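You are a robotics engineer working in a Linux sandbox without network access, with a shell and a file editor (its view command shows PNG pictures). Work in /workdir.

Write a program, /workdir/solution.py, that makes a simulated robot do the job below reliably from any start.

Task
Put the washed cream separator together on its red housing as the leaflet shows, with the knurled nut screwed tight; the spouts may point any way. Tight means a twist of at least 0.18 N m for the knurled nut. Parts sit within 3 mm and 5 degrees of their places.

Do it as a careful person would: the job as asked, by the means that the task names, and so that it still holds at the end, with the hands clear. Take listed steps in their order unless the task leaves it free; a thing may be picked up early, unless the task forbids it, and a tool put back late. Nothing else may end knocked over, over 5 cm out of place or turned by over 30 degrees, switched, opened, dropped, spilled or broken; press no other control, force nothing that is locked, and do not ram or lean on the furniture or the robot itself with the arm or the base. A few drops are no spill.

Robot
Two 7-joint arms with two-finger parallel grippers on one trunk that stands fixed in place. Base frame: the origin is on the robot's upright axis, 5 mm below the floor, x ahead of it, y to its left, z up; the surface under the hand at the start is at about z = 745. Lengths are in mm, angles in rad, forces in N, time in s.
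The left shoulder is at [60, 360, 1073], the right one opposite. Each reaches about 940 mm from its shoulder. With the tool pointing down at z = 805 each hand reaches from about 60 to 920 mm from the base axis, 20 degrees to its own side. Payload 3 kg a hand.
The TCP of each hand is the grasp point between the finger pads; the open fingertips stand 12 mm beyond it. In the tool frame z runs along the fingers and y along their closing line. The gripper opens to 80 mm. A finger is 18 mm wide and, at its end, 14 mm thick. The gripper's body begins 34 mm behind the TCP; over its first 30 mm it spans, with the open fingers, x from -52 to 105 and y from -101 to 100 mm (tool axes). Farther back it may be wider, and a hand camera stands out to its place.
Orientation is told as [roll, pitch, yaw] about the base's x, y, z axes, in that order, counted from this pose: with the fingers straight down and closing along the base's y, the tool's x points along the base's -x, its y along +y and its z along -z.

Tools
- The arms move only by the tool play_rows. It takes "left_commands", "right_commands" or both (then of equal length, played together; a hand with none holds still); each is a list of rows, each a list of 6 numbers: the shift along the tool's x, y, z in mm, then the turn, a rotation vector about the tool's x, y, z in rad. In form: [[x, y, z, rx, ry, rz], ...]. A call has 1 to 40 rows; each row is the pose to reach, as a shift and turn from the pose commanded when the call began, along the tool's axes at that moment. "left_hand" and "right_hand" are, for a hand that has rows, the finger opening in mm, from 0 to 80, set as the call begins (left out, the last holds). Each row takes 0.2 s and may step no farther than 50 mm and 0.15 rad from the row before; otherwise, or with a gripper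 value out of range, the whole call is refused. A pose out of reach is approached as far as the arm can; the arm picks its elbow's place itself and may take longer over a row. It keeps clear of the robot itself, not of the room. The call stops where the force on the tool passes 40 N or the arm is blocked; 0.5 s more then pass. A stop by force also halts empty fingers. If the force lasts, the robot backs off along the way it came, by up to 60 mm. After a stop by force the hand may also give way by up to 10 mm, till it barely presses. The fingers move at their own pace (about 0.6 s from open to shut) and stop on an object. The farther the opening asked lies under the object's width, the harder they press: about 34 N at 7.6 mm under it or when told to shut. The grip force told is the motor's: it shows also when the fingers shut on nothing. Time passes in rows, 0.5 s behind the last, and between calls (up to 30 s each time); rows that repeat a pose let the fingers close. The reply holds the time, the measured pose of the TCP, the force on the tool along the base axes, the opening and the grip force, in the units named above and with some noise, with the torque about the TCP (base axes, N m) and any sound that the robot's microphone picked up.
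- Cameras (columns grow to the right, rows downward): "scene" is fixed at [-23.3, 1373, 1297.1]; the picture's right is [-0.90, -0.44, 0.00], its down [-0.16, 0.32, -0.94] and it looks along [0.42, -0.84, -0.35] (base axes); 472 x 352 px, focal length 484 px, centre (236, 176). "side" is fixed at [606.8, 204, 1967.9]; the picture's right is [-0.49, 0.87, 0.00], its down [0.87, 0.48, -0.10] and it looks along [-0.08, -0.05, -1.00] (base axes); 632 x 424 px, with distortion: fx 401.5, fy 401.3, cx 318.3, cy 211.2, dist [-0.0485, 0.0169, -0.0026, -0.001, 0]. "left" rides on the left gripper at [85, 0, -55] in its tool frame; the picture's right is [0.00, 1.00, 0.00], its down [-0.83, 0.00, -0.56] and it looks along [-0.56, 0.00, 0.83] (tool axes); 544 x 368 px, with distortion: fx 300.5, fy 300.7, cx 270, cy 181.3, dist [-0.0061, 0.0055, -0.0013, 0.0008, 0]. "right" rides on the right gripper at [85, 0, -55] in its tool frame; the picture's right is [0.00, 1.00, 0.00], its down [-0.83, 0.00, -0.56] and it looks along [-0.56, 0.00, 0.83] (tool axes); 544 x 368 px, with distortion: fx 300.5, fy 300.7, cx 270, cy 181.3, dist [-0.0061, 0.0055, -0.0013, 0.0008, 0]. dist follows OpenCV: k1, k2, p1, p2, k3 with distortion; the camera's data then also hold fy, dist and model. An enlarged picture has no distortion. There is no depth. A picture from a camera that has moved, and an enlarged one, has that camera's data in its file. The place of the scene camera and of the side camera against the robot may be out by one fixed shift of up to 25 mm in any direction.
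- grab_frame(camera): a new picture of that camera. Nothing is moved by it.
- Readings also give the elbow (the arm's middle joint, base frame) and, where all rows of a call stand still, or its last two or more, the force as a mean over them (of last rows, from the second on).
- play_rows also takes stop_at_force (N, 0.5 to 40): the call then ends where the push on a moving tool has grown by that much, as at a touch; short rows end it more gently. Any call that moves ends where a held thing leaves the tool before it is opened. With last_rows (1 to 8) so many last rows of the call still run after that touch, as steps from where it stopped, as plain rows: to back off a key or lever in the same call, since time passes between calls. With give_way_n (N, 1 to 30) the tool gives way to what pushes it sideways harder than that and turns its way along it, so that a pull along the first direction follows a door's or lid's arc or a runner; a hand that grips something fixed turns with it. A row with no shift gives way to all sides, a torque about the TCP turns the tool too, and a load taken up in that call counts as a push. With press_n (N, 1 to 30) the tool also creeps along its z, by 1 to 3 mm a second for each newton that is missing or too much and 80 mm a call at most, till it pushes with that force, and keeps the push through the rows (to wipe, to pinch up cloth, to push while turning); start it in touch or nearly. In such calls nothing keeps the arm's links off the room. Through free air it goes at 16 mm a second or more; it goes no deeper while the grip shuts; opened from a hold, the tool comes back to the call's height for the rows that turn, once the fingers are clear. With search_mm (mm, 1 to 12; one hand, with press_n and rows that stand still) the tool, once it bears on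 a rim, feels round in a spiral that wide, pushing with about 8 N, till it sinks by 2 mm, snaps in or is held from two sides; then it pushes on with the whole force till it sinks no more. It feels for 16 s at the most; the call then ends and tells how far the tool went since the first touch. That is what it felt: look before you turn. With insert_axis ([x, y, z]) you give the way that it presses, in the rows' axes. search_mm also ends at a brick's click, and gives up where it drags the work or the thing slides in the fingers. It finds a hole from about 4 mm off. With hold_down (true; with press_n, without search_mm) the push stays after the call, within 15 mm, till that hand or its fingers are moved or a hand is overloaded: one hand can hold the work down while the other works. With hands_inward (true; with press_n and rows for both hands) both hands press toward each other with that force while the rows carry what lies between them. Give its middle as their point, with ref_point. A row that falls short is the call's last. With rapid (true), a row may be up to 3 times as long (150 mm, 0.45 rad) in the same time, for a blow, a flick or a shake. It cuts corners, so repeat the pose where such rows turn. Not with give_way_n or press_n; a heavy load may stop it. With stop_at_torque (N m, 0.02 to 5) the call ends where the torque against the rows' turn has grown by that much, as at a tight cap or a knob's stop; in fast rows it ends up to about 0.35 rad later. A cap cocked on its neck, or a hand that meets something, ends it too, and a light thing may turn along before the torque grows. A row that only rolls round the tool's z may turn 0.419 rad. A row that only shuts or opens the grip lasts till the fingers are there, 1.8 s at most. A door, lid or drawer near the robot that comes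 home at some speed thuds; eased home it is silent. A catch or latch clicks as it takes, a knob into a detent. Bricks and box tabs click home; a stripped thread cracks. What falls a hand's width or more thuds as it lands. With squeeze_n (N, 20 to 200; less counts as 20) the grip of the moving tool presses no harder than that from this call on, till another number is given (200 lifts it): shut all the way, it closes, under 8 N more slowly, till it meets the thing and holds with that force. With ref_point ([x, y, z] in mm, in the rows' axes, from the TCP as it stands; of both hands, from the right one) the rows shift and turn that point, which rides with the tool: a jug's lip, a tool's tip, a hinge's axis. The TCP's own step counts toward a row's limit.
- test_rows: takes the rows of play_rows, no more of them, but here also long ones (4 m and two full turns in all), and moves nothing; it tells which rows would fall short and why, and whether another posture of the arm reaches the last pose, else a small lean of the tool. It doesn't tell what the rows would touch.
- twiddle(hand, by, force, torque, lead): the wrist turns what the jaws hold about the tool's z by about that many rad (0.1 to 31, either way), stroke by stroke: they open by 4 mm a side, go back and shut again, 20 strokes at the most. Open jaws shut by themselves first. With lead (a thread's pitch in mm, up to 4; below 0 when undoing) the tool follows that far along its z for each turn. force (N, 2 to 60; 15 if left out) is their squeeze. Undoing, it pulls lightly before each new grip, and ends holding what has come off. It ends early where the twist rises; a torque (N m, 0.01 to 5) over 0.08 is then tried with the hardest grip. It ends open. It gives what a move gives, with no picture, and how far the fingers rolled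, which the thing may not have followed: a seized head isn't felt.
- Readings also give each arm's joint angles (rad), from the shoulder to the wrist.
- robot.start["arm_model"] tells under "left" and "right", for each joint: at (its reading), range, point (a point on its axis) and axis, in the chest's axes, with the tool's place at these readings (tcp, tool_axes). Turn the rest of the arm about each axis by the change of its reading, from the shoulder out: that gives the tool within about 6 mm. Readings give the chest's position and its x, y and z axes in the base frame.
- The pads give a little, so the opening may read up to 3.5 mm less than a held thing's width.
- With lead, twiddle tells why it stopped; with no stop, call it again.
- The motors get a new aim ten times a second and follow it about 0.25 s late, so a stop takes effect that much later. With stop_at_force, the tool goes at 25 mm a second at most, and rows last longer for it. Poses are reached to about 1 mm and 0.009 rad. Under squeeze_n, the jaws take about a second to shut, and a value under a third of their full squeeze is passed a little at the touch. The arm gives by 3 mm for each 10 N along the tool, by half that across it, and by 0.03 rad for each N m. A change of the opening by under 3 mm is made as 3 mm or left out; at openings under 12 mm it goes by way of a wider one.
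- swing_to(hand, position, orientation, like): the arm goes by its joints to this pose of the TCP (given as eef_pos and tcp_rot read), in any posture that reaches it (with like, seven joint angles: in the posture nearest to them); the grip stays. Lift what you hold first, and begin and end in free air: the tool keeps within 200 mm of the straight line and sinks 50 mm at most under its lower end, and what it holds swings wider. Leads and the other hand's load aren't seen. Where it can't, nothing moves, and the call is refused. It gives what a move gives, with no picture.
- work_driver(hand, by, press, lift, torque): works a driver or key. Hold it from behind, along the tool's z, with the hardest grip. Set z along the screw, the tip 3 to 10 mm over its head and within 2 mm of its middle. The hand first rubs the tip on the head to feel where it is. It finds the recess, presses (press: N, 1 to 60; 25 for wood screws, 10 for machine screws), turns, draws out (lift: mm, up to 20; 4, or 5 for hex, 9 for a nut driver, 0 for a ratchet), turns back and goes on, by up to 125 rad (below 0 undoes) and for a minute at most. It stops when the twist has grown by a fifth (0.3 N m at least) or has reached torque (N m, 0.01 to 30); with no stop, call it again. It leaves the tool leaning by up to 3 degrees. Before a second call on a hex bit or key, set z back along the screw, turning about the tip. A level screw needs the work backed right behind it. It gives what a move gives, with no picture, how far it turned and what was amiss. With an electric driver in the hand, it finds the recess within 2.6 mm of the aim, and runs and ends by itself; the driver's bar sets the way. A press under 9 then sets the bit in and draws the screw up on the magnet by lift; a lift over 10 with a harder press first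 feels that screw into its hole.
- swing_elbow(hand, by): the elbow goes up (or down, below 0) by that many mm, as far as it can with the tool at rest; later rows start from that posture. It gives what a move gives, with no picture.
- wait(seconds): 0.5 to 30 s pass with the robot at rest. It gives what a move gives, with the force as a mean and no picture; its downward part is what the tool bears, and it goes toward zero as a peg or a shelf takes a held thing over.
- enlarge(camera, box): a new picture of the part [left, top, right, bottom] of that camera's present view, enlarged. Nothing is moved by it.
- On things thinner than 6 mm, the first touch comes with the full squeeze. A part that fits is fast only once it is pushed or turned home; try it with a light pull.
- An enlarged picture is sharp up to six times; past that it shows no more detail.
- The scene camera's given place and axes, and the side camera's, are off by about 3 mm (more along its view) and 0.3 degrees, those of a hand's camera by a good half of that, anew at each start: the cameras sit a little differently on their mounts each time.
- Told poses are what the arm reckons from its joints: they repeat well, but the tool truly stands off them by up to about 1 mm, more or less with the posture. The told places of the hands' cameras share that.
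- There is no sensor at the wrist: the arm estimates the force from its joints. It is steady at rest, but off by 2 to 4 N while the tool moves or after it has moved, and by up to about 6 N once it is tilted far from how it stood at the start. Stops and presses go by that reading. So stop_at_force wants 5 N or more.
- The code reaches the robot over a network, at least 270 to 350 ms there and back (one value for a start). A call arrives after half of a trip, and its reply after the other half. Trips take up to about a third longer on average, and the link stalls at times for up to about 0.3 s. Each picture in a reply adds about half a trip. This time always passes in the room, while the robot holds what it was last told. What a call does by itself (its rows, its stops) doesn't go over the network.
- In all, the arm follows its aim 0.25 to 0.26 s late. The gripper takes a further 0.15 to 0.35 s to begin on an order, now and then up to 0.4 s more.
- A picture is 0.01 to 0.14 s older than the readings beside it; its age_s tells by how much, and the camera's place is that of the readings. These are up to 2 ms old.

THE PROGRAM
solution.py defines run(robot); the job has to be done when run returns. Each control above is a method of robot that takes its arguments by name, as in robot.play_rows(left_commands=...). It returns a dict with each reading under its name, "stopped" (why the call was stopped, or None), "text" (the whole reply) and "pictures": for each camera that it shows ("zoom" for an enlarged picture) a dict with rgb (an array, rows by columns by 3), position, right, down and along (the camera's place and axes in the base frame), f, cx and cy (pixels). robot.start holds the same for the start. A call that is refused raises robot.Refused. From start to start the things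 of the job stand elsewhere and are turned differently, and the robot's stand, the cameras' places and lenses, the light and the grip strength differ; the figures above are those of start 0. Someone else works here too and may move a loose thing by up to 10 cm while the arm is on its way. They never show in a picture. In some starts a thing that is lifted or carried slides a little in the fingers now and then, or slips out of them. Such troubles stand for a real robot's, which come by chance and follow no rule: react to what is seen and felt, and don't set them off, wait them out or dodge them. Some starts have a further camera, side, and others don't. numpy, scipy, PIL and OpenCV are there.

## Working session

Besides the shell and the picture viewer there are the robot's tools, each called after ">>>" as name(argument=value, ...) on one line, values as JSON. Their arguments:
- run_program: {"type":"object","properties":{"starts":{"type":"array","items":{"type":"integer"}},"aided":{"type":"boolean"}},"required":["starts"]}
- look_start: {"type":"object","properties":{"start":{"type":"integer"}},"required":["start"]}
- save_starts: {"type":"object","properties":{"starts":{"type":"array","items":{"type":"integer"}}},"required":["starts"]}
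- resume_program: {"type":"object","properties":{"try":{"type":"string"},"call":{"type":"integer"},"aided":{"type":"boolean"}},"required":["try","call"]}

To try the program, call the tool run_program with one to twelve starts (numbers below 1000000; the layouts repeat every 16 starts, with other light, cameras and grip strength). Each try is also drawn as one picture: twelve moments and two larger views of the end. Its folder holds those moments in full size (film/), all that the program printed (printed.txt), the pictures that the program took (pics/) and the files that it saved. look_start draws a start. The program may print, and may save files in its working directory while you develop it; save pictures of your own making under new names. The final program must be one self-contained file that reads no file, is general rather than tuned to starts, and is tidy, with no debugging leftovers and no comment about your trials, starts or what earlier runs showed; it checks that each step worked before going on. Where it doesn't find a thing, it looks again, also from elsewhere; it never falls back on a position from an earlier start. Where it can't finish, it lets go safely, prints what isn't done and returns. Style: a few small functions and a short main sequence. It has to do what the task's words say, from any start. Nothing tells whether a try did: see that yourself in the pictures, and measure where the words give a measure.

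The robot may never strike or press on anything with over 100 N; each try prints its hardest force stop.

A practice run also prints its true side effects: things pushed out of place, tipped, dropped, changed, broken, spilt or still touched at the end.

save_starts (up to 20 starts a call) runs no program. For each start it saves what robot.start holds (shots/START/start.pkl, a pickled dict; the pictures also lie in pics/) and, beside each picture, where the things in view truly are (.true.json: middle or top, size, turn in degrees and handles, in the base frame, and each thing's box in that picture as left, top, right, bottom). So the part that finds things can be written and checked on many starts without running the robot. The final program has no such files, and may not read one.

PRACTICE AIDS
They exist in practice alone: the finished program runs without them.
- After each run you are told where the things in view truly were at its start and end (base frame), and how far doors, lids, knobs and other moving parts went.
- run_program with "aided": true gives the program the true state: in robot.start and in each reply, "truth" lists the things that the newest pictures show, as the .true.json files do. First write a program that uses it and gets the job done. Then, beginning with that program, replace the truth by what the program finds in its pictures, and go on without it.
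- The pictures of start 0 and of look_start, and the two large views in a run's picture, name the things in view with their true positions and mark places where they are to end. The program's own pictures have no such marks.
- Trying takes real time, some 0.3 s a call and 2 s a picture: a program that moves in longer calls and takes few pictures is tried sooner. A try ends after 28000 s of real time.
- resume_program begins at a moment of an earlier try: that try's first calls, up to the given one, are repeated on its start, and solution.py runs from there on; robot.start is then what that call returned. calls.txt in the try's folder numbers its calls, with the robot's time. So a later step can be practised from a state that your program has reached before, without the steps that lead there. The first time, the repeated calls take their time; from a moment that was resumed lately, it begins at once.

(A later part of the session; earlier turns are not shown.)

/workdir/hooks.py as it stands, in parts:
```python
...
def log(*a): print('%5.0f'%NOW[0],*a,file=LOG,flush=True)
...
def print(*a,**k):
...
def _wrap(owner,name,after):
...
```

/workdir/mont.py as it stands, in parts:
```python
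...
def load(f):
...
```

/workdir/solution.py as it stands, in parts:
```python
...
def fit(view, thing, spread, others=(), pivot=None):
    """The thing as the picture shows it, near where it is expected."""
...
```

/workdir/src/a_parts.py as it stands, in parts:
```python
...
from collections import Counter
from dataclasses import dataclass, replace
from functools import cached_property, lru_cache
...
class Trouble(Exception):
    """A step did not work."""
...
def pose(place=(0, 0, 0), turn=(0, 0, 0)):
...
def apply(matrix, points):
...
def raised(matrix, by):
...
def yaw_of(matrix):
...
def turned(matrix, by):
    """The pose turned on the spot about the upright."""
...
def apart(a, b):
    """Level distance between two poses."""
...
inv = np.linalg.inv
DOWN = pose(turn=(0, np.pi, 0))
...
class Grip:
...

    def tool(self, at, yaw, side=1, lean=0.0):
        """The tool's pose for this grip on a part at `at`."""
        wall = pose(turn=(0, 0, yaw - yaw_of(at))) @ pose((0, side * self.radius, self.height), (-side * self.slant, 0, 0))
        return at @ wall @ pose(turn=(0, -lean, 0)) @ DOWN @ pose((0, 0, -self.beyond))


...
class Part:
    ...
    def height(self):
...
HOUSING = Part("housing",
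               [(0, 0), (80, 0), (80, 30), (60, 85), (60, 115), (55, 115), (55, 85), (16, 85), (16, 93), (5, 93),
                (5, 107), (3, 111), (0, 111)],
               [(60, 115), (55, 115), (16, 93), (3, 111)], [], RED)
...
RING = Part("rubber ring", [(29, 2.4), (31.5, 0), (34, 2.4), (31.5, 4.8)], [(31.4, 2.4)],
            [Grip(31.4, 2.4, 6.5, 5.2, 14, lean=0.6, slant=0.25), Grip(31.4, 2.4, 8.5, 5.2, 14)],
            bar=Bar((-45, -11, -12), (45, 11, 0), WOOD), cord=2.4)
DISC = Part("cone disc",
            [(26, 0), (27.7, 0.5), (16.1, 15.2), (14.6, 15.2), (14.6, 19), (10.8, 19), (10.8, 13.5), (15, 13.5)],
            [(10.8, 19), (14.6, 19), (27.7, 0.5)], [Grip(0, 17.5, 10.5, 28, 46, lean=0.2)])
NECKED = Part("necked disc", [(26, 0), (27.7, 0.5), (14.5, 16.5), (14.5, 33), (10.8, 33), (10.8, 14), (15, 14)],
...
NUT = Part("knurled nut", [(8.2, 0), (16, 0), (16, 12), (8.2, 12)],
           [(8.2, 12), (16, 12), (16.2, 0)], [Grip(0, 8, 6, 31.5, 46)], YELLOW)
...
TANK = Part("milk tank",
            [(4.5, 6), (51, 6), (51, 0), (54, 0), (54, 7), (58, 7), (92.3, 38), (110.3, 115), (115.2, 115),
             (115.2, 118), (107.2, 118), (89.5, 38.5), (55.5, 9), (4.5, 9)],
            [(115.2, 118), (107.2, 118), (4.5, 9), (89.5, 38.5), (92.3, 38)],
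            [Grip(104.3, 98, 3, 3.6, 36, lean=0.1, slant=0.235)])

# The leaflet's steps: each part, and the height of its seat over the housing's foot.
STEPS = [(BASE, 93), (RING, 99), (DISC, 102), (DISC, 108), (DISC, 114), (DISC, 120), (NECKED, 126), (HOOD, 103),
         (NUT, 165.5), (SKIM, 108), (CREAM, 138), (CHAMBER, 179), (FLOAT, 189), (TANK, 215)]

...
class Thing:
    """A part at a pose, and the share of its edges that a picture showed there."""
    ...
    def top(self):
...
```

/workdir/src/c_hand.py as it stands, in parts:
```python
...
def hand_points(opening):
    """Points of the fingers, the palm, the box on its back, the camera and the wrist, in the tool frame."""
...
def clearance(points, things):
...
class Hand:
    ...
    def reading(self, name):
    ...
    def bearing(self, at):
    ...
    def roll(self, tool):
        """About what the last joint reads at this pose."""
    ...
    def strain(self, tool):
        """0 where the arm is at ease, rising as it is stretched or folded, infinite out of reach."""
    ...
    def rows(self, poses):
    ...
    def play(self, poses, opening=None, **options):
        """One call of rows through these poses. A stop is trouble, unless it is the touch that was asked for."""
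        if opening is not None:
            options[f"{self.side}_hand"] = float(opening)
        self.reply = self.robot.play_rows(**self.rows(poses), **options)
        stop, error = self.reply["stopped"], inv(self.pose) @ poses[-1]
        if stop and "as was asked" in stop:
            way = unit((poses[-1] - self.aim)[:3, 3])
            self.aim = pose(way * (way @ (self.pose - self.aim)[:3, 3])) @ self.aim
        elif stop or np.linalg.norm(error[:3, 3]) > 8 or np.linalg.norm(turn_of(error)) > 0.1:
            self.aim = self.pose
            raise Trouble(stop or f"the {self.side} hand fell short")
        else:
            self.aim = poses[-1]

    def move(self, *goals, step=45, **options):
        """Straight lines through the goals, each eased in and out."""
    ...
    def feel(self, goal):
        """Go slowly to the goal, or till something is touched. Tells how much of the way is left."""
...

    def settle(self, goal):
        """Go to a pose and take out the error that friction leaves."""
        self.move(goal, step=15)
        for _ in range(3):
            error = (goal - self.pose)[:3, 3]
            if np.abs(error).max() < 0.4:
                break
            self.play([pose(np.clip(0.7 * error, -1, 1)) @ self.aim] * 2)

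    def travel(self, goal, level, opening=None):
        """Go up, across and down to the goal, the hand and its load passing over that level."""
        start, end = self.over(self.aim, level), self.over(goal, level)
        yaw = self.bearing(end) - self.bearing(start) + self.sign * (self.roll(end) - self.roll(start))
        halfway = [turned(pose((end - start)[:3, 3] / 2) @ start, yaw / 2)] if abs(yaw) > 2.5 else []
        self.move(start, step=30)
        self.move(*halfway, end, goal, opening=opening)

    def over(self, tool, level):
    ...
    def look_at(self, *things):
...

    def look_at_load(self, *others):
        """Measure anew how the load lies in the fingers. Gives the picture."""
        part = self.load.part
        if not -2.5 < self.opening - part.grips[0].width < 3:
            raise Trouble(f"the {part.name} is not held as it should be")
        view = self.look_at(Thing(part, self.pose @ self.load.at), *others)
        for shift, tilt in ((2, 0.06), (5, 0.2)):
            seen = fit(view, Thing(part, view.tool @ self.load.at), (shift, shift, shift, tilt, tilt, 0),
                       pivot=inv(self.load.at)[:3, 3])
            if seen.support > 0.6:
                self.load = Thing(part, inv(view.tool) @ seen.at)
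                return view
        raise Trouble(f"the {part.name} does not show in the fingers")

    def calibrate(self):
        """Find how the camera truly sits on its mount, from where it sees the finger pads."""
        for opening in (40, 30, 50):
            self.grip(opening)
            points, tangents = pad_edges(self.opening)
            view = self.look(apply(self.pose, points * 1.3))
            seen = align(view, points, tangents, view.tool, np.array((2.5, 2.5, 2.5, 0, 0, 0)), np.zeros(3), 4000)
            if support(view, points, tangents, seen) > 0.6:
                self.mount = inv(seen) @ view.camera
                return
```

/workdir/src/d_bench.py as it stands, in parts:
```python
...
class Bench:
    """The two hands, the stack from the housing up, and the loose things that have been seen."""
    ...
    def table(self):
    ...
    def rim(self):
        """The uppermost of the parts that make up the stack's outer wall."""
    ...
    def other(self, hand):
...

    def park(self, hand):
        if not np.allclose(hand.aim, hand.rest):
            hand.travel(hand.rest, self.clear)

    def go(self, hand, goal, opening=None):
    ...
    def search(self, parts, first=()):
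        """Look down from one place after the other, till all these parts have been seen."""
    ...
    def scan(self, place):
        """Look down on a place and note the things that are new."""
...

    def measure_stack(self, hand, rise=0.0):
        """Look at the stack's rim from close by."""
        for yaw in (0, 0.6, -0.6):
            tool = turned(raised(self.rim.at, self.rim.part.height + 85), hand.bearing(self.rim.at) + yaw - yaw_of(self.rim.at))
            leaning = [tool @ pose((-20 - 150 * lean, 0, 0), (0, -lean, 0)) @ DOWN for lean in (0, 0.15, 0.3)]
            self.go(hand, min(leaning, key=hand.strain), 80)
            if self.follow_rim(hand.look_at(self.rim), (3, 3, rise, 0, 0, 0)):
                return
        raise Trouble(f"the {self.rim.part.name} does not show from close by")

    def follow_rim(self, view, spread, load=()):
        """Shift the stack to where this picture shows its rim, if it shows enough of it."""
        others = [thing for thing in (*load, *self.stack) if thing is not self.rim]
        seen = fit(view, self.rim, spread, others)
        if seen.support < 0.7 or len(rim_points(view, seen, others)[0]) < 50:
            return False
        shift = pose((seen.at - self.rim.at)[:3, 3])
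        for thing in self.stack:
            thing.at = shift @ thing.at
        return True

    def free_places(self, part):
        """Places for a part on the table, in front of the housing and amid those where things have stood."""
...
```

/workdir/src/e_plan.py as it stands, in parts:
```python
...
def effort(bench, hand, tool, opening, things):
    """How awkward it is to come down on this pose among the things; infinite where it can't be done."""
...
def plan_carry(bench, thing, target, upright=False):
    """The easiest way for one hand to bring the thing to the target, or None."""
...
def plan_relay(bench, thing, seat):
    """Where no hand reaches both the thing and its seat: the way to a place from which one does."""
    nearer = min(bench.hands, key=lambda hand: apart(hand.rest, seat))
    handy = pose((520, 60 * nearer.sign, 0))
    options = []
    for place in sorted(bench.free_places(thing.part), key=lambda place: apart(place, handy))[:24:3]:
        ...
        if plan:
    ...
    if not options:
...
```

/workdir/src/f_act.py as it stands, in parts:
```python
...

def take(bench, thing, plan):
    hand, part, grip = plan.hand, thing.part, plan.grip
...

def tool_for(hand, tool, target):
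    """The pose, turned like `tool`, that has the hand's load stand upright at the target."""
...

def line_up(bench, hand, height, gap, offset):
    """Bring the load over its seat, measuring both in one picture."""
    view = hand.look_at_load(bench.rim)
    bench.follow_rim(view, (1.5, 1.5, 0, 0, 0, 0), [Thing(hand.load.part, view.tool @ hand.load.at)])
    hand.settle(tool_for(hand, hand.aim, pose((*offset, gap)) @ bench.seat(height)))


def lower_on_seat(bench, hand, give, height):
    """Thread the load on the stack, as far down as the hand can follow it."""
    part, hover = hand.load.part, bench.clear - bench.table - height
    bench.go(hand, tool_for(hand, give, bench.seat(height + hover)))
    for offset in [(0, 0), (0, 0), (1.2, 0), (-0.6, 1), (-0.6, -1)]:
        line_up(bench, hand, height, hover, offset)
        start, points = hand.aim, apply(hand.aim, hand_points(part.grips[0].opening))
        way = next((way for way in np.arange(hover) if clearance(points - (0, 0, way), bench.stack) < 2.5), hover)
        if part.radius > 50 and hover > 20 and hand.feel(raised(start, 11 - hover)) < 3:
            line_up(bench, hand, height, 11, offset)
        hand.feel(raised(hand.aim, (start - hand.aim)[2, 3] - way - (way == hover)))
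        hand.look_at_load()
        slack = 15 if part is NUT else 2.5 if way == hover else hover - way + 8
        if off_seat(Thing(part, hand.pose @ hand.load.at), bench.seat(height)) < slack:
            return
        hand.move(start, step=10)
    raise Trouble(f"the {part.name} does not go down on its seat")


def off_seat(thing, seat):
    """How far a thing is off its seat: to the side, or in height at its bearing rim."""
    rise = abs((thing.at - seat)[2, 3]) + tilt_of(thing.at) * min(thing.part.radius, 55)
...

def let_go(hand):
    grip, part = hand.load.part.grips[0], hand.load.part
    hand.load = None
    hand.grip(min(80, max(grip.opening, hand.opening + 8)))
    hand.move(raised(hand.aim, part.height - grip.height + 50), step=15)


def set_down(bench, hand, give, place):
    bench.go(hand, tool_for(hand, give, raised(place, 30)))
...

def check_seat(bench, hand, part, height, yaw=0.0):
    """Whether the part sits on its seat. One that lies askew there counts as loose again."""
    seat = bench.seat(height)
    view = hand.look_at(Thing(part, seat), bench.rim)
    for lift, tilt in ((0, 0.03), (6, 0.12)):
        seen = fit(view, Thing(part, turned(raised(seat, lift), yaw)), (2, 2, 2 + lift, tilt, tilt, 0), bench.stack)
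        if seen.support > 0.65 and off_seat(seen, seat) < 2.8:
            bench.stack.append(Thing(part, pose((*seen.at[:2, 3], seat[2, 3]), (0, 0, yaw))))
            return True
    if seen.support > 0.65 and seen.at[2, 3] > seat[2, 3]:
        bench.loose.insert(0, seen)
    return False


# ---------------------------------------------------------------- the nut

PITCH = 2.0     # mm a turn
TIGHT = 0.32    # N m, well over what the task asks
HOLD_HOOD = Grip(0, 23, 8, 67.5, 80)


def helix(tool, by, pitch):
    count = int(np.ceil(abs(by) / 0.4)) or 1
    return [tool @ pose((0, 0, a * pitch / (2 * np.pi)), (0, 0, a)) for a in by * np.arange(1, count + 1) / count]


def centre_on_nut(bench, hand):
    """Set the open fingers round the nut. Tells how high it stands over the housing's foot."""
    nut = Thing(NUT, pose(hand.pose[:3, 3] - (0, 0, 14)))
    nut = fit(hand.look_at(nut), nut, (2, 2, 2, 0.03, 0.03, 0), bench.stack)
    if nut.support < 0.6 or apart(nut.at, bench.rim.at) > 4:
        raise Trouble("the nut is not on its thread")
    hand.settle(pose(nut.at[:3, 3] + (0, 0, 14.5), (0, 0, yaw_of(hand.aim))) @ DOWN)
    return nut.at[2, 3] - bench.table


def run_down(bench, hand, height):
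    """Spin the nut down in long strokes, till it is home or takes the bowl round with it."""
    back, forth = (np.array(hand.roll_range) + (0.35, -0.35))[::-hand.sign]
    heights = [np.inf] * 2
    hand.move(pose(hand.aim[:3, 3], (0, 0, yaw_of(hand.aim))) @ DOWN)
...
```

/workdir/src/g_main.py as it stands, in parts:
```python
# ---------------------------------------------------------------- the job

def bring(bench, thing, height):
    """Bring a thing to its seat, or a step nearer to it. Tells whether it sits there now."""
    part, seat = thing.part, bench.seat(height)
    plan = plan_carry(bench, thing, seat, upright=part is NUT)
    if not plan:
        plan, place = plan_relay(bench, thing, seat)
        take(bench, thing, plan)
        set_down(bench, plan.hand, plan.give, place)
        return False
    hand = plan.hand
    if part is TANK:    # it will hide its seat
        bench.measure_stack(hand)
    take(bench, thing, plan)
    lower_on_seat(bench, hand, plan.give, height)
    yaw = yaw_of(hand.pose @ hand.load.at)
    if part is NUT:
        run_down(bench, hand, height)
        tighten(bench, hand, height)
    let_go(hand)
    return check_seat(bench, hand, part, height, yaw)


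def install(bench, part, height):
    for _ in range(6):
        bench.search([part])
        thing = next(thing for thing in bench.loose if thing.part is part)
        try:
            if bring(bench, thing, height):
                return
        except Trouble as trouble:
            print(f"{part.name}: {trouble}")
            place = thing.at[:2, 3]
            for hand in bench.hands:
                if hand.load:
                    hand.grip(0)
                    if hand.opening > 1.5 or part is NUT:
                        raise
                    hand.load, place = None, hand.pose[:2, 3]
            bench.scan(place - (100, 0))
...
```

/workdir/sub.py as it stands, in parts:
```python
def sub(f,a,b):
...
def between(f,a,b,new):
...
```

View /workdir/pics/m1.png

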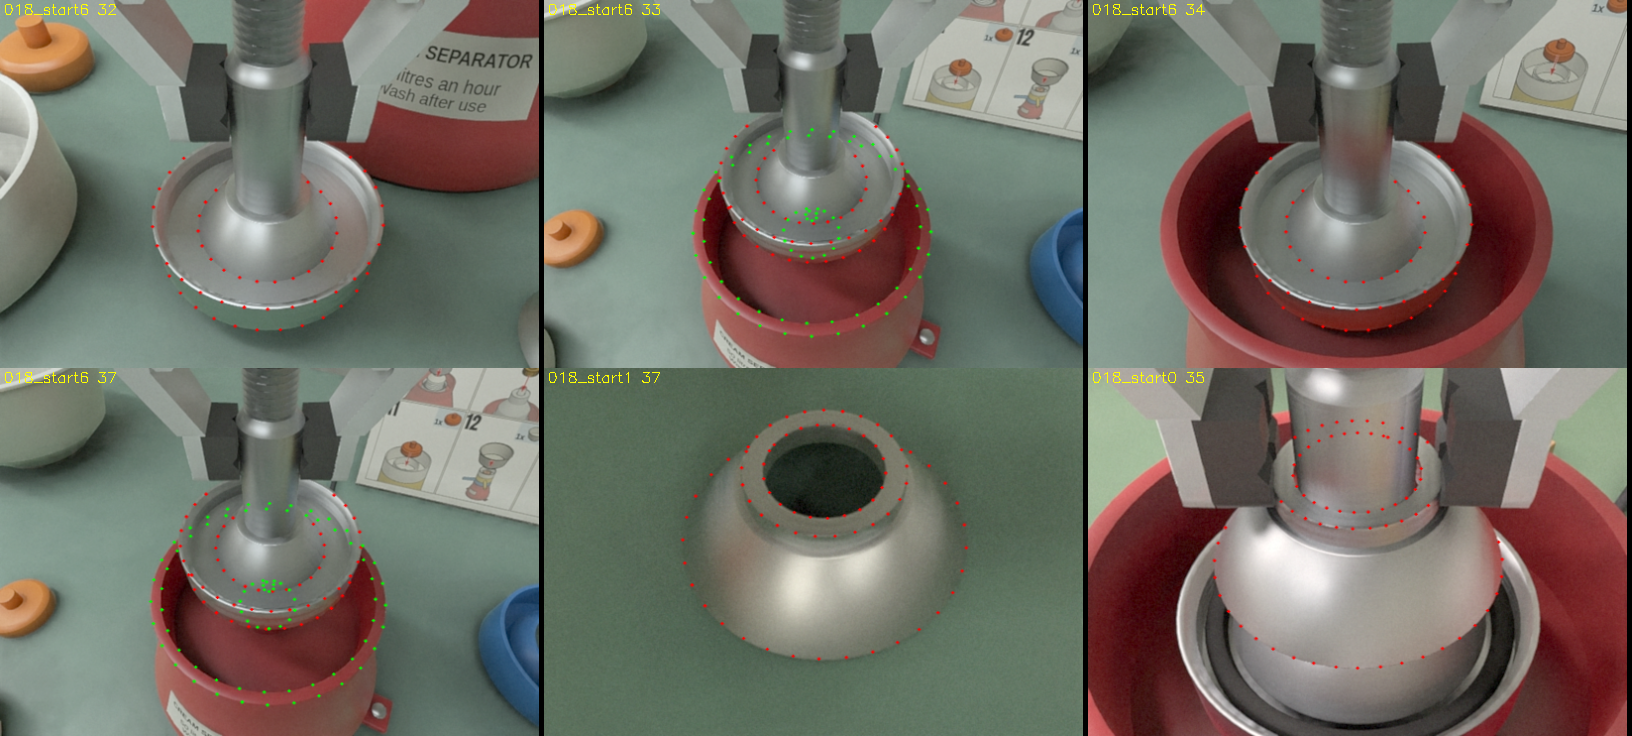

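```bash
cd /workdir; cat > e1.py <<'EOF'
from sub import *
sub('src/a_parts.py',"Grip(31.4, 2.4, 6.5, 5.2, 14, lean=0.6, slant=0.25)","Grip(31.4, 2.4, 6.5, 5.2, 12, lean=0.6, slant=0.25)")
sub('src/a_parts.py',"Grip(0, 17.5, 10.5, 28, 46, lean=0.2)","Grip(0, 17.5, 10.5, 28, 42, lean=0.1)")
sub('src/c_hand.py',"""        self.reply = self.robot.play_rows(**self.rows(poses), **options)
""","""        try:
            self.reply = self.robot.play_rows(**self.rows(poses), **options)
        except self.robot.Refused as refusal:
            raise Trouble(str(refusal)) from refusal
""")
between('src/c_hand.py',"    def look_at_load(","    def calibrate(",'''    def look_at_load(self, around=(), also=()):
        """Measure anew how the load lies in the fingers. Gives the picture."""
        part = self.load.part
        if not -2.5 < self.opening - part.grips[0].width < 3:
            raise Trouble(f"the {part.name} is not held as it should be")
        view = self.look_at(Thing(part, self.pose @ self.load.at), *also)
        expected = best = Thing(part, view.tool @ self.load.at)
        for shift, tilt in ((0.7, 0.012), (2, 0.06), (5, 0.2)):
            seen = fit(view, expected, (shift, shift, shift, tilt, tilt, 0), around, pivot=inv(self.load.at)[:3, 3])
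            best = seen if seen.support > best.support + 0.08 else best
            if best.support > 0.85:
                break
        if best.support < 0.6:
            raise Trouble(f"the {part.name} does not show in the fingers")
        self.load = Thing(part, inv(view.tool) @ best.at)
        return view

''')
between('src/f_act.py',"def take(","def tool_for(",'''def approach(bench, thing, plan):
    """Bring the open fingers over the thing. Gives the thing as it shows from there."""
    hand, part, grip = plan.hand, thing.part, plan.grip
    hold, hover = inv(thing.at) @ plan.take, grip.depth(part) + 35
    bench.go(hand, raised(plan.take, hover), grip.opening)
    for _ in range(3):
        seen = fit(hand.look_at(thing), thing, (4, 4, 4, 0, 0, 0), bench.stack)
        if seen.support < 0.6:
            break
        if np.linalg.norm((seen.at - thing.at)[:3, 3]) < 5:
            return seen
        thing = seen
        hand.move(raised(thing.at @ hold, hover))
    raise Trouble(f"the {part.name} is no longer where it was")


def sound(hand, goal, depth, opening):
    """A disc's collar is so low that its top has to be felt. Gives the goal at the right height."""
    above = hand.aim
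    hand.play([above] * 3 + [raised(above, -by) for by in (3, 5, 6.5, 7.5, 7.5)], 16)
    error = np.clip((hand.pose - goal)[2, 3] - depth, -2.5, 2.5)
    hand.move(raised(above, error - 3))
    hand.grip(opening)
    return raised(goal, error)


def take(bench, thing, plan):
    hand, part, depth = plan.hand, thing.part, plan.grip.depth(thing.part)
    hold = inv(thing.at) @ plan.take
    bench.loose.remove(thing)
    goal = approach(bench, thing, plan).at @ hold
    hand.settle(raised(goal, depth + 5))
    if part is DISC:
        goal = sound(hand, goal, depth, plan.grip.opening)
    if hand.feel(raised(hand.aim, (goal - hand.pose)[2, 3])) > 3:
        raise Trouble(f"the fingers met something on the way to the {part.name}")
    if not hand.reply["stopped"]:
        hand.trim(goal)
    gripped = hand.aim
    hand.load = Thing(part, inv(hand.pose) @ goal @ inv(hold))
    try:
        hand.grip(0)
        hand.feel(raised(gripped, 20))
        hand.look_at_load(bench.stack)
    except Trouble:
        hand.feel(gripped)
        let_go(hand)
        raise


''')
between('src/f_act.py',"def line_up(","def off_seat(",'''def line_up(bench, hand, height, gap, offset):
    """Bring the load over its seat, measuring both in one picture."""
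    view = hand.look_at_load(bench.stack, also=[bench.rim])
    bench.follow_rim(view, (1.5, 1.5, 0, 0, 0, 0), [Thing(hand.load.part, view.tool @ hand.load.at)])
    hand.settle(tool_for(hand, hand.aim, pose((*offset, gap)) @ bench.seat(height)))


def lower_on_seat(bench, hand, give, height):
    """Thread the load on the stack, as far down as the hand can follow it."""
    part, hover = hand.load.part, bench.clear - bench.table - height
    bench.go(hand, tool_for(hand, give, bench.seat(height + hover)))
    for offset in [(0, 0), (0, 0), (1.2, 0), (-0.6, 1), (-0.6, -1)]:
        line_up(bench, hand, height, hover, offset)
        start, points = hand.aim, apply(hand.aim, hand_points(round(hand.opening)))
        free = next((way for way in range(200) if clearance(points - (0, 0, way), bench.stack) < 1), 200)
        way = min(hover + 1, free - 3)
        if part.radius > 50 and hover > 20 and hand.feel(raised(start, 11 - hover)) < 3:
            line_up(bench, hand, height, 11, offset)
        hand.feel(raised(hand.aim, (start - hand.aim)[2, 3] - way))
        hand.look_at_load(bench.stack)
        slack = 15 if part is NUT else 3.5 if way > hover else hover - way + 8
        if (hand.pose @ hand.load.at - bench.seat(height))[2, 3] < slack:
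            return
        hand.move(start, step=10)
    raise Trouble(f"the {part.name} does not go down on its seat")


''')
between('src/f_act.py',"def let_go(","def set_down(",'''def let_go(hand):
    part, hand.load = hand.load.part, None
    hand.grip(min(80, max(part.grips[0].opening, hand.opening + 6)))
    back = hand.aim @ pose((0, 0, -part.grips[0].depth(part) - 5))
    hand.move(back, raised(back, 40), step=15)


''')
between('src/f_act.py',"def check_seat(",None,'''def check_seat(bench, hand, part, height, yaw=0.0):
    """Whether the part sits on its seat. One that lies askew there counts as loose again."""
    seat = bench.seat(height)
    view = hand.look_at(Thing(part, seat), bench.rim)
    for lift, tilt in ((0, 0.02), (6, 0.12)):
        seen = fit(view, Thing(part, turned(raised(seat, lift), yaw)), (2, 2, 2 + lift, tilt, tilt, 0), bench.stack)
        if seen.support > 0.65 and off_seat(seen, seat) < (5 if part is NUT else 2.8):
            bench.stack.append(Thing(part, pose((*seen.at[:2, 3], seat[2, 3]), (0, 0, yaw))))
            return True
    if seen.support > 0.65 and seen.at[2, 3] > seat[2, 3]:
        bench.loose.insert(0, seen)
    return False


# ---------------------------------------------------------------- the nut

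PITCH = 2.0         # mm a turn
NUT_HOME = 165.5    # its height on the hood
TIGHT = 0.32        # N m, well over what the task asks
HOLD_HOOD = Grip(0, 23, 8, 67.5, 80)


def helix(tool, by, pitch=0.0):
    count = int(np.ceil(abs(by) / 0.4)) or 1
    return [tool @ pose((0, 0, a * pitch / (2 * np.pi)), (0, 0, a)) for a in by * np.arange(1, count + 1) / count]


def roll_left(hand, way):
    """How far the wrist can still roll clockwise (way 1) or back (way -1)."""
    limits = np.add(hand.roll_range, (0.35, -0.35))
    return way * max(way * hand.sign * (hand.reading("joint angles")[6] - limits))


def spin(hand):
    """One long stroke at the nut, pressing lightly. It ends with the fingers open."""
    hand.move(pose(hand.aim[:3, 3], (0, 0, yaw_of(hand.aim))) @ DOWN)
    hand.play(helix(hand.aim, roll_left(hand, -1)))
    pressed = raised(hand.aim, -2.5)
    hand.play([hand.aim, hand.aim, pressed, *helix(pressed, roll_left(hand, 1), 0.75 * PITCH)], 0)
    hand.play([raised(hand.aim, 2.5)] * 3, 42)


def centre_on_nut(bench, hand, gap=0.0):
    """Set the open fingers round the nut, or over it. Tells how high it stands over the housing's foot."""
    *below, nut = bench.stack
    seen = fit(hand.look_at(nut), nut, (2, 2, 3, 0.03, 0.03, 0), below)
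    if seen.support < 0.6 or apart(seen.at, bench.rim.at) > 4:
        raise Trouble("the nut does not show on its thread")
    nut.at = pose(seen.at[:3, 3])
    hand.settle(NUT.grips[0].tool(raised(nut.at, gap + 0.5), yaw_of(hand.aim)))
    return nut.at[2, 3] - bench.table


def run_down(bench, hand):
    """Spin the nut down, till it is home or takes the bowl round with it."""
    nut = bench.stack[-1]
    bench.go(hand, NUT.grips[0].tool(raised(nut.at, 40), hand.bearing(nut.at)), 42)
    centre_on_nut(bench, hand, 15)
    heights = [np.inf, centre_on_nut(bench, hand)]
    for _ in range(16):
        spin(hand)
        heights.append(centre_on_nut(bench, hand))
        if heights[-1] > heights[-3] - 0.8 or NUT_HOME + 1 > heights[-1] > heights[-2] - 0.6:
            break


def holds_on_hood(bench, hand):
    """Poses in which the hand can grip the hood from the side, under the other hand; the easiest first."""
    ways = []
    for yaw, lean in product(np.arange(0.35, 1.75, 0.15), (1.19, 1.08)):
        tool = HOLD_HOOD.tool(bench.stack[-2].at, -hand.sign * yaw, lean=lean)
        cost = sum(effort(bench, hand, tool @ pose((0, 0, -back)), 80, bench.loose) for back in (0, 70))
        ways.append((cost - 0.5 * hand.roll(tool) ** 2 + abs(yaw - 1.4) - 3 * lean, tool))
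    return [tool for cost, tool in sorted(ways, key=lambda way: way[0]) if cost < np.inf]


def twist(hand, holder):
    """One short stroke at the nut. Tells the most twist that the holding hand felt."""
    start, felt = hand.aim, [0.0]
    hand.grip(0)
    zero = hand.reply[f"{holder.side}_ft_torque"][2]
    while max(felt) < TIGHT and len(felt) < 14:
        hand.play(helix(hand.aim, 0.07, PITCH))
        felt.append(zero - hand.reply[f"{holder.side}_ft_torque"][2])
    hand.grip(42)
    hand.move(start)
    return max(felt)


def tighten(bench, hand, hold):
    """The bowl turns freely on its spindle, so the other hand holds it against the nut's twist."""
    holder = bench.other(hand)
    facing = pose(hand.aim[:3, 3], (0, 0, yaw_of(hold) + np.pi + 0.45)) @ DOWN
    hand.play(helix(hand.aim, hand.sign * (hand.roll(hand.aim) - hand.roll(facing))))
    centre_on_nut(bench, hand)
    near, away = hold @ pose((0, 0, -50)), raised(hold @ pose((0, 0, -150)), 30)
    try:
        holder.travel(away, bench.table + TANK.height + 20, 80)
        holder.move(near, step=25)
        if holder.feel(hold) > 4:
            raise Trouble("the fingers met something on the way to the hood")
        holder.grip(0)
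        if abs(holder.opening - HOLD_HOOD.width) > 4:
            raise Trouble("the hood is not held")
        for stroke in range(40):
            felt, stands = twist(hand, holder), centre_on_nut(bench, hand)
            if felt >= (TIGHT if stroke < 2 else 0.25) and stands < NUT_HOME + 2:
                return
        raise Trouble("the nut does not come tight")
    finally:
        hand.grip(42)
        holder.grip(80)
        if apart(holder.aim, hold) < 120:
            holder.move(near, away, step=25)
        bench.park(holder)


def screw_tight(bench):
    nut = bench.stack[-1]
    hands = sorted(bench.hands, key=lambda hand: apart(hand.rest, nut.at))
    for hand, choice in zip(hands * 2, (0, 0, 3, 3)):
        holds = holds_on_hood(bench, bench.other(hand))
        if holds and hand.strain(NUT.grips[0].tool(raised(nut.at, 40), 0)) < np.inf:
            try:
                run_down(bench, hand)
                return tighten(bench, hand, holds[choice % len(holds)])
            except Trouble as trouble:
                print(f"{NUT.name}: {trouble}")
                hand.grip(42)
    raise Trouble("the nut could not be screwed tight")


''')
sub('src/a_parts.py',"    def tool(self, at, yaw",'''    def depth(self, part):
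        """How far the fingertips reach down past the part's top."""
        return part.height - self.height + 12 - self.beyond

    def tool(self, at, yaw''')
sub('src/a_parts.py',"(NUT, 165.5)","(NUT, 176)")
sub('src/a_parts.py',"over the housing's foot.\nSTEPS","over the housing's foot\n# (for the nut: where it takes its thread).\nSTEPS")
sub('src/f_act.py',"slack = 15 if part is NUT else 3.5","slack = 5 if part is NUT else 3.5")
between('src/c_hand.py',"    def settle(","    def travel(",'''    def settle(self, goal):
        self.move(goal, step=15)
        self.trim(goal)

    def trim(self, goal):
        """Take out the error that friction leaves."""
        for _ in range(3):
            error = (goal - self.pose)[:3, 3]
            if np.abs(error).max() < 0.4:
                break
            self.play([pose(np.clip(0.7 * error, -1, 1)) @ self.aim] * 2)

''')
between('src/d_bench.py',"    def measure_stack(","    def follow_rim(",'''    def measure_stack(self, hand, rise=0.0):
        """Look at the stack's rim from close by."""
        for yaw in (0, 0.6, -0.6):
            post = pose((*self.rim.at[:2, 3], self.rim.top + 85), (0, 0, hand.bearing(self.rim.at) + yaw))
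            leaning = [post @ pose((-20 - 150 * lean, 0, 0), (0, -lean, 0)) @ DOWN for lean in (0, 0.15, 0.3)]
            self.go(hand, hand.over(min(leaning, key=hand.strain), self.clear), 80)
            if self.follow_rim(hand.look_at(self.rim), (3, 3, rise, 0, 0, 0)):
                return True
        return False

''')
sub('src/d_bench.py',"    def park(self",'''    def nearer(self, at):
        return min(self.hands, key=lambda hand: apart(hand.rest, at))

    def park(self''')
sub('src/e_plan.py',"""    nearer = min(bench.hands, key=lambda hand: apart(hand.rest, seat))
    handy = pose((520, 60 * nearer.sign, 0))""","""    handy = pose((520, 60 * bench.nearer(seat).sign, 0))""")
open('src/g_main.py','w').write('''# ---------------------------------------------------------------- the job

def survey(bench):
    for hand in bench.hands:
        hand.travel(hand.rest, bench.table + 330)
        hand.calibrate()
    bench.search([HOUSING] + [part for part, _ in STEPS])
    bench.stack = [next(thing for thing in bench.loose if thing.part is HOUSING)]
    bench.loose.remove(bench.rim)
    if not bench.measure_stack(bench.nearer(bench.rim.at), rise=3):
        raise Trouble("the housing does not show from close by")


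def bring(bench, thing, height):
    """Bring a thing to its seat, or a step nearer to it. Tells whether it sits there now."""
    part, seat = thing.part, bench.seat(height)
    plan = plan_carry(bench, thing, seat, upright=part is NUT)
    if not plan:
        plan, place = plan_relay(bench, thing, seat)
        take(bench, thing, plan)
        set_down(bench, plan.hand, plan.give, place)
        return False
    hand = plan.hand
    if part is TANK:    # it will hide its seat
        bench.measure_stack(hand)
    take(bench, thing, plan)
    lower_on_seat(bench, hand, plan.give, height)
    yaw = yaw_of(hand.pose @ hand.load.at)
    if part is NUT:
        spin(hand)
    let_go(hand)
    if not check_seat(bench, hand, part, height, yaw):
        raise Trouble("it does not show on its seat")
    return True


def free_hands(bench):
    """Put down what a hand still holds."""
    for hand in bench.hands:
        if hand.load and hand.opening > 1.5:
            with suppress(Trouble):
                set_down(bench, hand, *plan_set_down(bench, hand))
        if hand.load and hand.opening > 1.5:
            with suppress(Trouble):
                hand.feel(raised(hand.aim, bench.table - (hand.aim @ hand.load.at)[2, 3]))
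        if hand.load:
            let_go(hand)


def look_again(bench, part, height, place):
    """After trouble: whether the part has got to its seat after all. If not, look where it last was."""
    free_hands(bench)
    hand = bench.nearer(bench.rim.at)
    if apart(place, bench.rim.at) < 100:
        bench.loose = [thing for thing in bench.loose if apart(thing.at, bench.rim.at) > 60]
        bench.measure_stack(hand)
        if check_seat(bench, hand, part, height):
            return True
    bench.scan(place[:2, 3] - (100, 0))
    return False


def install(bench, part, height):
    lost_at = None
    for _ in range(8):
        try:
            if lost_at is not None and look_again(bench, part, height, lost_at):
                return
            bench.search([part])
            if bring(bench, next(thing for thing in bench.loose if thing.part is part), height):
                return
            lost_at = None
        except Trouble as trouble:
            print(f"{part.name}: {trouble}")
            lost_at = max(bench.hands, key=lambda hand: hand.reply["time_s"]).pose
    raise Trouble(f"the {part.name} could not be put in its place")


def run(robot):
    bench, steps = Bench(robot), list(STEPS)
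    try:
        survey(bench)
        while steps:
            install(bench, *steps[0])
            if steps[0][0] is NUT:
                screw_tight(bench)
            steps.pop(0)
        print("The separator is put together.")
    except (Trouble, robot.Refused) as trouble:
        print(f"Stopped: {trouble}. Not done:", ", ".join(part.name for part, _ in steps))
    with suppress(Trouble):
        free_hands(bench)
        for hand in bench.hands:
            bench.park(hand)
''')
sub('src/a_parts.py',"from dataclasses","from contextlib import suppress\nfrom dataclasses")
s=open('src/e_plan.py').read().rstrip('\n')+'''


def plan_set_down(bench, hand):
    """The tool's pose and the place for putting the hand's load back on the table."""
    ways = [(turned(place, yaw) @ inv(hand.load.at), place)
            for place in bench.free_places(hand.load.part) for yaw in np.arange(8) * np.pi / 4]
    costs = [effort(bench, hand, tool, 40, bench.stack + bench.loose) + apart(tool, hand.rest) / 500 for tool, _ in ways]
    if min(costs, default=np.inf) == np.inf:
        raise Trouble("there is no free place on the table")
    return ways[np.argmin(costs)]


'''
open('src/e_plan.py','w').write(s)
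open('hooks.py','a').write('''_wrap(G,'sound',lambda r,h,g,*a:log('  sound %.1f'%(r-g)[2,3]))
''')
EOF
python e1.py; sh mk.sh hooks.py; python -c "import ast;ast.parse(open('solution.py').read())"; python -m pyflakes solution.py 2>&1 | head
```

```text
python3.13: No module named pyflakes
```

>>> run_program(starts=[0,1,6,2])

```text
start 0: the program ran to its end; ended at 1205 s after 700 calls; force stops 0; side effects: none; picture: runs/019_start0/film.png
truly, at the start (base frame, mm): bowl base middle [355.0, 213.0, 788.0], turned -92.0 degrees; rubber ring middle [713.0, 275.0, 759.0], turned -90.0 degrees; cone disc middle [417.0, 93.0, 754.0], turned 5.0 degrees; cone disc middle [545.0, -368.0, 754.0], turned 120.0 degrees; cone disc middle [365.0, -117.0, 754.0], turned -76.0 degrees; cone disc middle [359.0, -216.0, 754.0], turned -20.0 degrees; necked disc middle [374.0, -8.0, 761.0], turned 154.0 degrees; bowl hood middle [348.0, 665.0, 776.0], turned 97.0 degrees; skim milk spout middle [646.0, -44.0, 763.0], turned -87.0 degrees; cream spout middle [540.0, -139.0, 767.0], turned 94.0 degrees; float chamber middle [441.0, 362.0, 766.0], turned -64.0 degrees; float middle [455.0, 516.0, 759.0], turned 28.0 degrees; milk tank middle [715.0, 556.0, 804.0], turned 108.0 degrees; knurled nut middle [544.0, 51.0, 751.0], turned -90.0 degrees; leaflet middle [856.0, -161.0, 877.0], turned -96.0 degrees; ring rest middle [713.0, 275.0, 751.0], turned 0.0 degrees
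truly, at the end (base frame, mm): bowl base middle [552.0, 190.0, 881.0], turned 141.0 degrees; rubber ring middle [552.0, 190.0, 846.0], turned 138.0 degrees; cone disc middle [552.0, 190.0, 856.0], turned -141.0 degrees; cone disc middle [552.0, 189.0, 874.0], turned 34.0 degrees; cone disc middle [552.0, 189.0, 868.0], turned 159.0 degrees; cone disc middle [552.0, 190.0, 862.0], turned -131.0 degrees; necked disc middle [552.0, 189.0, 887.0], turned 19.0 degrees; bowl hood middle [552.0, 190.0, 879.0], turned -102.0 degrees; skim milk spout middle [585.0, 160.0, 871.0], turned -42.0 degrees; cream spout middle [509.0, 179.0, 905.0], turned -166.0 degrees; float chamber middle [551.0, 190.0, 942.0], turned -101.0 degrees; float middle [455.0, 516.0, 759.0], turned 28.0 degrees; milk tank middle [715.0, 556.0, 804.0], turned 108.0 degrees; knurled nut middle [552.0, 190.0, 916.0], turned 41.0 degrees
knurled nut: the right hand fell short
float chamber: it does not show on its seat
float chamber: not found: float chamber
float chamber: not found: float chamber
float chamber: not found: float chamber
float chamber: not found: float chamber
float chamber: not found: float chamber
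float chamber: not found: float chamber
float chamber: not found: float chamber
Stopped: the float chamber could not be put in its place. Not done: float chamber, float, milk tank

start 1: the program ran to its end; ended at 1297 s after 766 calls; force stops 2, the hardest at 47 N; side effects: none; picture: runs/019_start1/film.png
truly, at the start (base frame, mm): bowl base middle [305.0, 0.0, 786.0], turned -92.0 degrees; rubber ring middle [689.0, 98.0, 757.0], turned -109.0 degrees; cone disc middle [400.0, -112.0, 753.0], turned 55.0 degrees; cone disc middle [288.0, -156.0, 753.0], turned -45.0 degrees; cone disc middle [335.0, -322.0, 753.0], turned -84.0 degrees; cone disc middle [342.0, -448.0, 753.0], turned -12.0 degrees; necked disc middle [574.0, -74.0, 760.0], turned 95.0 degrees; bowl hood middle [292.0, 378.0, 775.0], turned 102.0 degrees; skim milk spout middle [539.0, -226.0, 762.0], turned -92.0 degrees; cream spout middle [512.0, -446.0, 766.0], turned 149.0 degrees; float chamber middle [292.0, 175.0, 765.0], turned 29.0 degrees; float middle [301.0, 478.0, 758.0], turned -28.0 degrees; milk tank middle [501.0, 400.0, 802.0], turned -95.0 degrees; knurled nut middle [363.0, -221.0, 749.0], turned -106.0 degrees; leaflet middle [769.0, -288.0, 876.0], turned -94.0 degrees; ring rest middle [689.0, 98.0, 749.0], turned -19.0 degrees
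truly, at the end (base frame, mm): bowl base middle [469.0, 16.0, 879.0], turned 128.0 degrees; rubber ring middle [469.0, 16.0, 844.0], turned 92.0 degrees; cone disc middle [469.0, 16.0, 855.0], turned -81.0 degrees; cone disc middle [468.0, 16.0, 867.0], turned -160.0 degrees; cone disc middle [468.0, 16.0, 861.0], turned 170.0 degrees; necked disc middle [468.0, 16.0, 886.0], turned -104.0 degrees; bowl hood middle [469.0, 16.0, 878.0], turned -84.0 degrees; skim milk spout middle [484.0, -25.0, 870.0], turned -70.0 degrees; cream spout middle [425.0, 8.0, 904.0], turned -170.0 degrees; float chamber middle [469.0, 16.0, 941.0], turned 55.0 degrees; float middle [469.0, 16.0, 944.0], turned -79.0 degrees; milk tank middle [469.0, 16.0, 1014.0], turned -153.0 degrees; knurled nut middle [469.0, 16.0, 915.0], turned 118.0 degrees
cone disc: stopped in row 6 (right hand): the force on the tool passed its limit at 40 N (the readings are from after the stop); the commanded pose is now the measured one
cone disc: stopped in row 6 (right hand): the force on the tool passed its limit at 47 N (the readings are from after the stop); the commanded pose is now the measured one
milk tank: it does not show on its seat
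milk tank: not found: milk tank
milk tank: not found: milk tank
milk tank: not found: milk tank
milk tank: not found: milk tank
milk tank: not found: milk tank
milk tank: not found: milk tank
milk tank: not found: milk tank
Stopped: the milk tank could not be put in its place. Not done: milk tank

start 6: the program ran to its end; ended at 1201 s after 713 calls; force stops 0; side effects: none; picture: runs/019_start6/film.png
truly, at the start (base frame, mm): bowl base middle [575.0, 12.0, 790.0], turned 81.0 degrees; rubber ring middle [868.0, 59.0, 762.0], turned -67.0 degrees; cone disc middle [617.0, -95.0, 757.0], turned 137.0 degrees; cone disc middle [552.0, -232.0, 757.0], turned -81.0 degrees; cone disc middle [596.0, -350.0, 757.0], turned -102.0 degrees; cone disc middle [707.0, -525.0, 757.0], turned -76.0 degrees; necked disc middle [639.0, -210.0, 764.0], turned -94.0 degrees; bowl hood middle [632.0, 374.0, 779.0], turned 103.0 degrees; skim milk spout middle [848.0, -266.0, 766.0], turned -92.0 degrees; cream spout middle [732.0, -359.0, 770.0], turned 91.0 degrees; float chamber middle [575.0, 161.0, 769.0], turned -98.0 degrees; float middle [694.0, 196.0, 762.0], turned 168.0 degrees; milk tank middle [882.0, 389.0, 806.0], turned -74.0 degrees; knurled nut middle [746.0, -206.0, 753.0], turned -97.0 degrees; ring rest middle [868.0, 59.0, 753.0], turned 23.0 degrees
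truly, at the end (base frame, mm): bowl base middle [750.0, -13.0, 883.0], turned -50.0 degrees; rubber ring middle [750.0, -13.0, 849.0], turned -112.0 degrees; cone disc middle [750.0, -13.0, 859.0], turned 9.0 degrees; cone disc middle [750.0, -13.0, 865.0], turned 168.0 degrees; cone disc middle [750.0, -13.0, 871.0], turned 162.0 degrees; cone disc middle [750.0, -13.0, 877.0], turned 160.0 degrees; necked disc middle [750.0, -13.0, 890.0], turned 156.0 degrees; bowl hood middle [750.0, -13.0, 882.0], turned -49.0 degrees; skim milk spout middle [781.0, -45.0, 874.0], turned -47.0 degrees; cream spout middle [709.0, -22.0, 908.0], turned -168.0 degrees; float chamber middle [752.0, -13.0, 945.0], turned -77.0 degrees; float middle [694.0, 196.0, 762.0], turned 168.0 degrees; milk tank middle [882.0, 389.0, 806.0], turned -74.0 degrees; knurled nut middle [750.0, -13.0, 919.0], turned 121.0 degrees
float chamber: it does not show on its seat
float chamber: not found: float chamber
float chamber: not found: float chamber
float chamber: not found: float chamber
float chamber: not found: float chamber
float chamber: not found: float chamber
float chamber: not found: float chamber
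float chamber: not found: float chamber
Stopped: the float chamber could not be put in its place. Not done: float chamber, float, milk tank

start 2: the program ran to its end; ended at 1126 s after 692 calls; force stops 0; side effects: none; picture: runs/019_start2/film.png
truly, at the start (base frame, mm): bowl base middle [503.0, 69.0, 785.0], turned -79.0 degrees; rubber ring middle [869.0, 189.0, 756.0], turned -71.0 degrees; cone disc middle [541.0, -50.0, 752.0], turned 166.0 degrees; cone disc middle [588.0, -463.0, 752.0], turned -43.0 degrees; cone disc middle [502.0, -234.0, 752.0], turned 172.0 degrees; cone disc middle [555.0, -322.0, 752.0], turned -77.0 degrees; necked disc middle [620.0, -160.0, 759.0], turned -143.0 degrees; bowl hood middle [476.0, 429.0, 774.0], turned -35.0 degrees; skim milk spout middle [795.0, -111.0, 761.0], turned -63.0 degrees; cream spout middle [735.0, -373.0, 765.0], turned -102.0 degrees; float chamber middle [596.0, 266.0, 764.0], turned -111.0 degrees; float middle [433.0, 189.0, 757.0], turned -23.0 degrees; milk tank middle [809.0, 481.0, 801.0], turned -82.0 degrees; knurled nut middle [656.0, -33.0, 748.0], turned 35.0 degrees; ring rest middle [869.0, 189.0, 748.0], turned 19.0 degrees
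truly, at the end (base frame, mm): bowl base middle [677.0, 95.0, 878.0], turned -166.0 degrees; rubber ring middle [677.0, 95.0, 843.0], turned 139.0 degrees; cone disc middle [677.0, 95.0, 854.0], turned 86.0 degrees; cone disc middle [677.0, 95.0, 872.0], turned -98.0 degrees; cone disc middle [677.0, 95.0, 866.0], turned 96.0 degrees; cone disc middle [677.0, 95.0, 860.0], turned -144.0 degrees; necked disc middle [677.0, 95.0, 885.0], turned 134.0 degrees; skim milk spout middle [712.0, 71.0, 869.0], turned -34.0 degrees; cream spout middle [693.0, 55.0, 903.0], turned -67.0 degrees; float chamber middle [677.0, 96.0, 940.0], turned -138.0 degrees; float middle [433.0, 189.0, 757.0], turned -23.0 degrees; milk tank middle [809.0, 481.0, 801.0], turned -82.0 degrees; knurled nut middle [677.0, 95.0, 914.0], turned -90.0 degrees
float chamber: it does not show on its seat
float chamber: not found: float chamber
float chamber: not found: float chamber
float chamber: not found: float chamber
float chamber: not found: float chamber
float chamber: not found: float chamber
float chamber: not found: float chamber
float chamber: not found: float chamber
Stopped: the float chamber could not be put in its place. Not done: float chamber, float, milk tank
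```

```bash
cd /workdir; for s in 0 1 6 2; do echo == $s; grep -h "TROUBLE\|TWIST\|sound\|RELAY" runs/019_start$s/log.txt | cut -c1-280; grep SEAT runs/019_start$s/log.txt | awk '{printf "%s ",$1}'; echo; done
```

```text
== 0
  146   sound 1.2
  190   sound 0.9
  235   sound 0.8
  277   sound 1.0
  583 TROUBLE right the right hand fell short [548.2 168.3 879. ] goal [551.2 183.1 873.3] [ 2.7 -3.9 -0.9] 80.1 [ 2.9 -1.5 -1.8  2.   0.4 -0.3 -1.9]
  657 TWIST 0.35 brake joints [ 0.4  0.4 -0.4  2.4  1.7  1.3 -2.7]
100 132 172 216 262 304 338 378 431 723 773 814 829 
== 1
  185   sound 0.7
  223 TROUBLE right stopped in row 6 (right hand): the force on the tool passed its limit at 40 N (the readings are from after the stop); the commanded pose is now the measured one [ 343.3 -448.4  775.7] goal [ 343.4 -448.6  771.1] [-1.6 -0.3  2.6] 15.6 [-0.2  0.2 -0.1  2.9  0.1 
  255   sound 1.6
  304   sound 1.0
  345 TROUBLE right stopped in row 6 (right hand): the force on the tool passed its limit at 47 N (the readings are from after the stop); the commanded pose is now the measured one [ 343.  -447.8  775.7] goal [ 343.7 -448.1  771.5] [ 1.3 -1.2  3.7] 15.9 [-0.3  0.2 -0.   2.9  0.  
  373   sound 2.0
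  690 TWIST 0.36 brake joints [-1.6 -0.6  2.1  2.5  2.2  1.4 -2.6]
122 163 214 280 331 405 438 482 529 754 802 852 891 952 
== 6
  222   sound 1.6
  266   sound 1.6
  305   sound 1.9
  344   sound 1.6
  656 TWIST 0.38 brake joints [ 2.6 -1.6 -1.9  1.6 -0.3  0.3 -1.4]
155 199 252 291 328 368 401 446 497 711 756 807 828 
== 2
  149   sound 0.9
  191   sound 1.0
  235   sound 1.2
  274   sound 1.0
  595 TWIST 0.38 brake joints [ 2.7 -1.5 -1.9  1.7 -0.   0.1 -1.5]
100 131 169 218 259 304 338 382 429 662 706 756 769 
```

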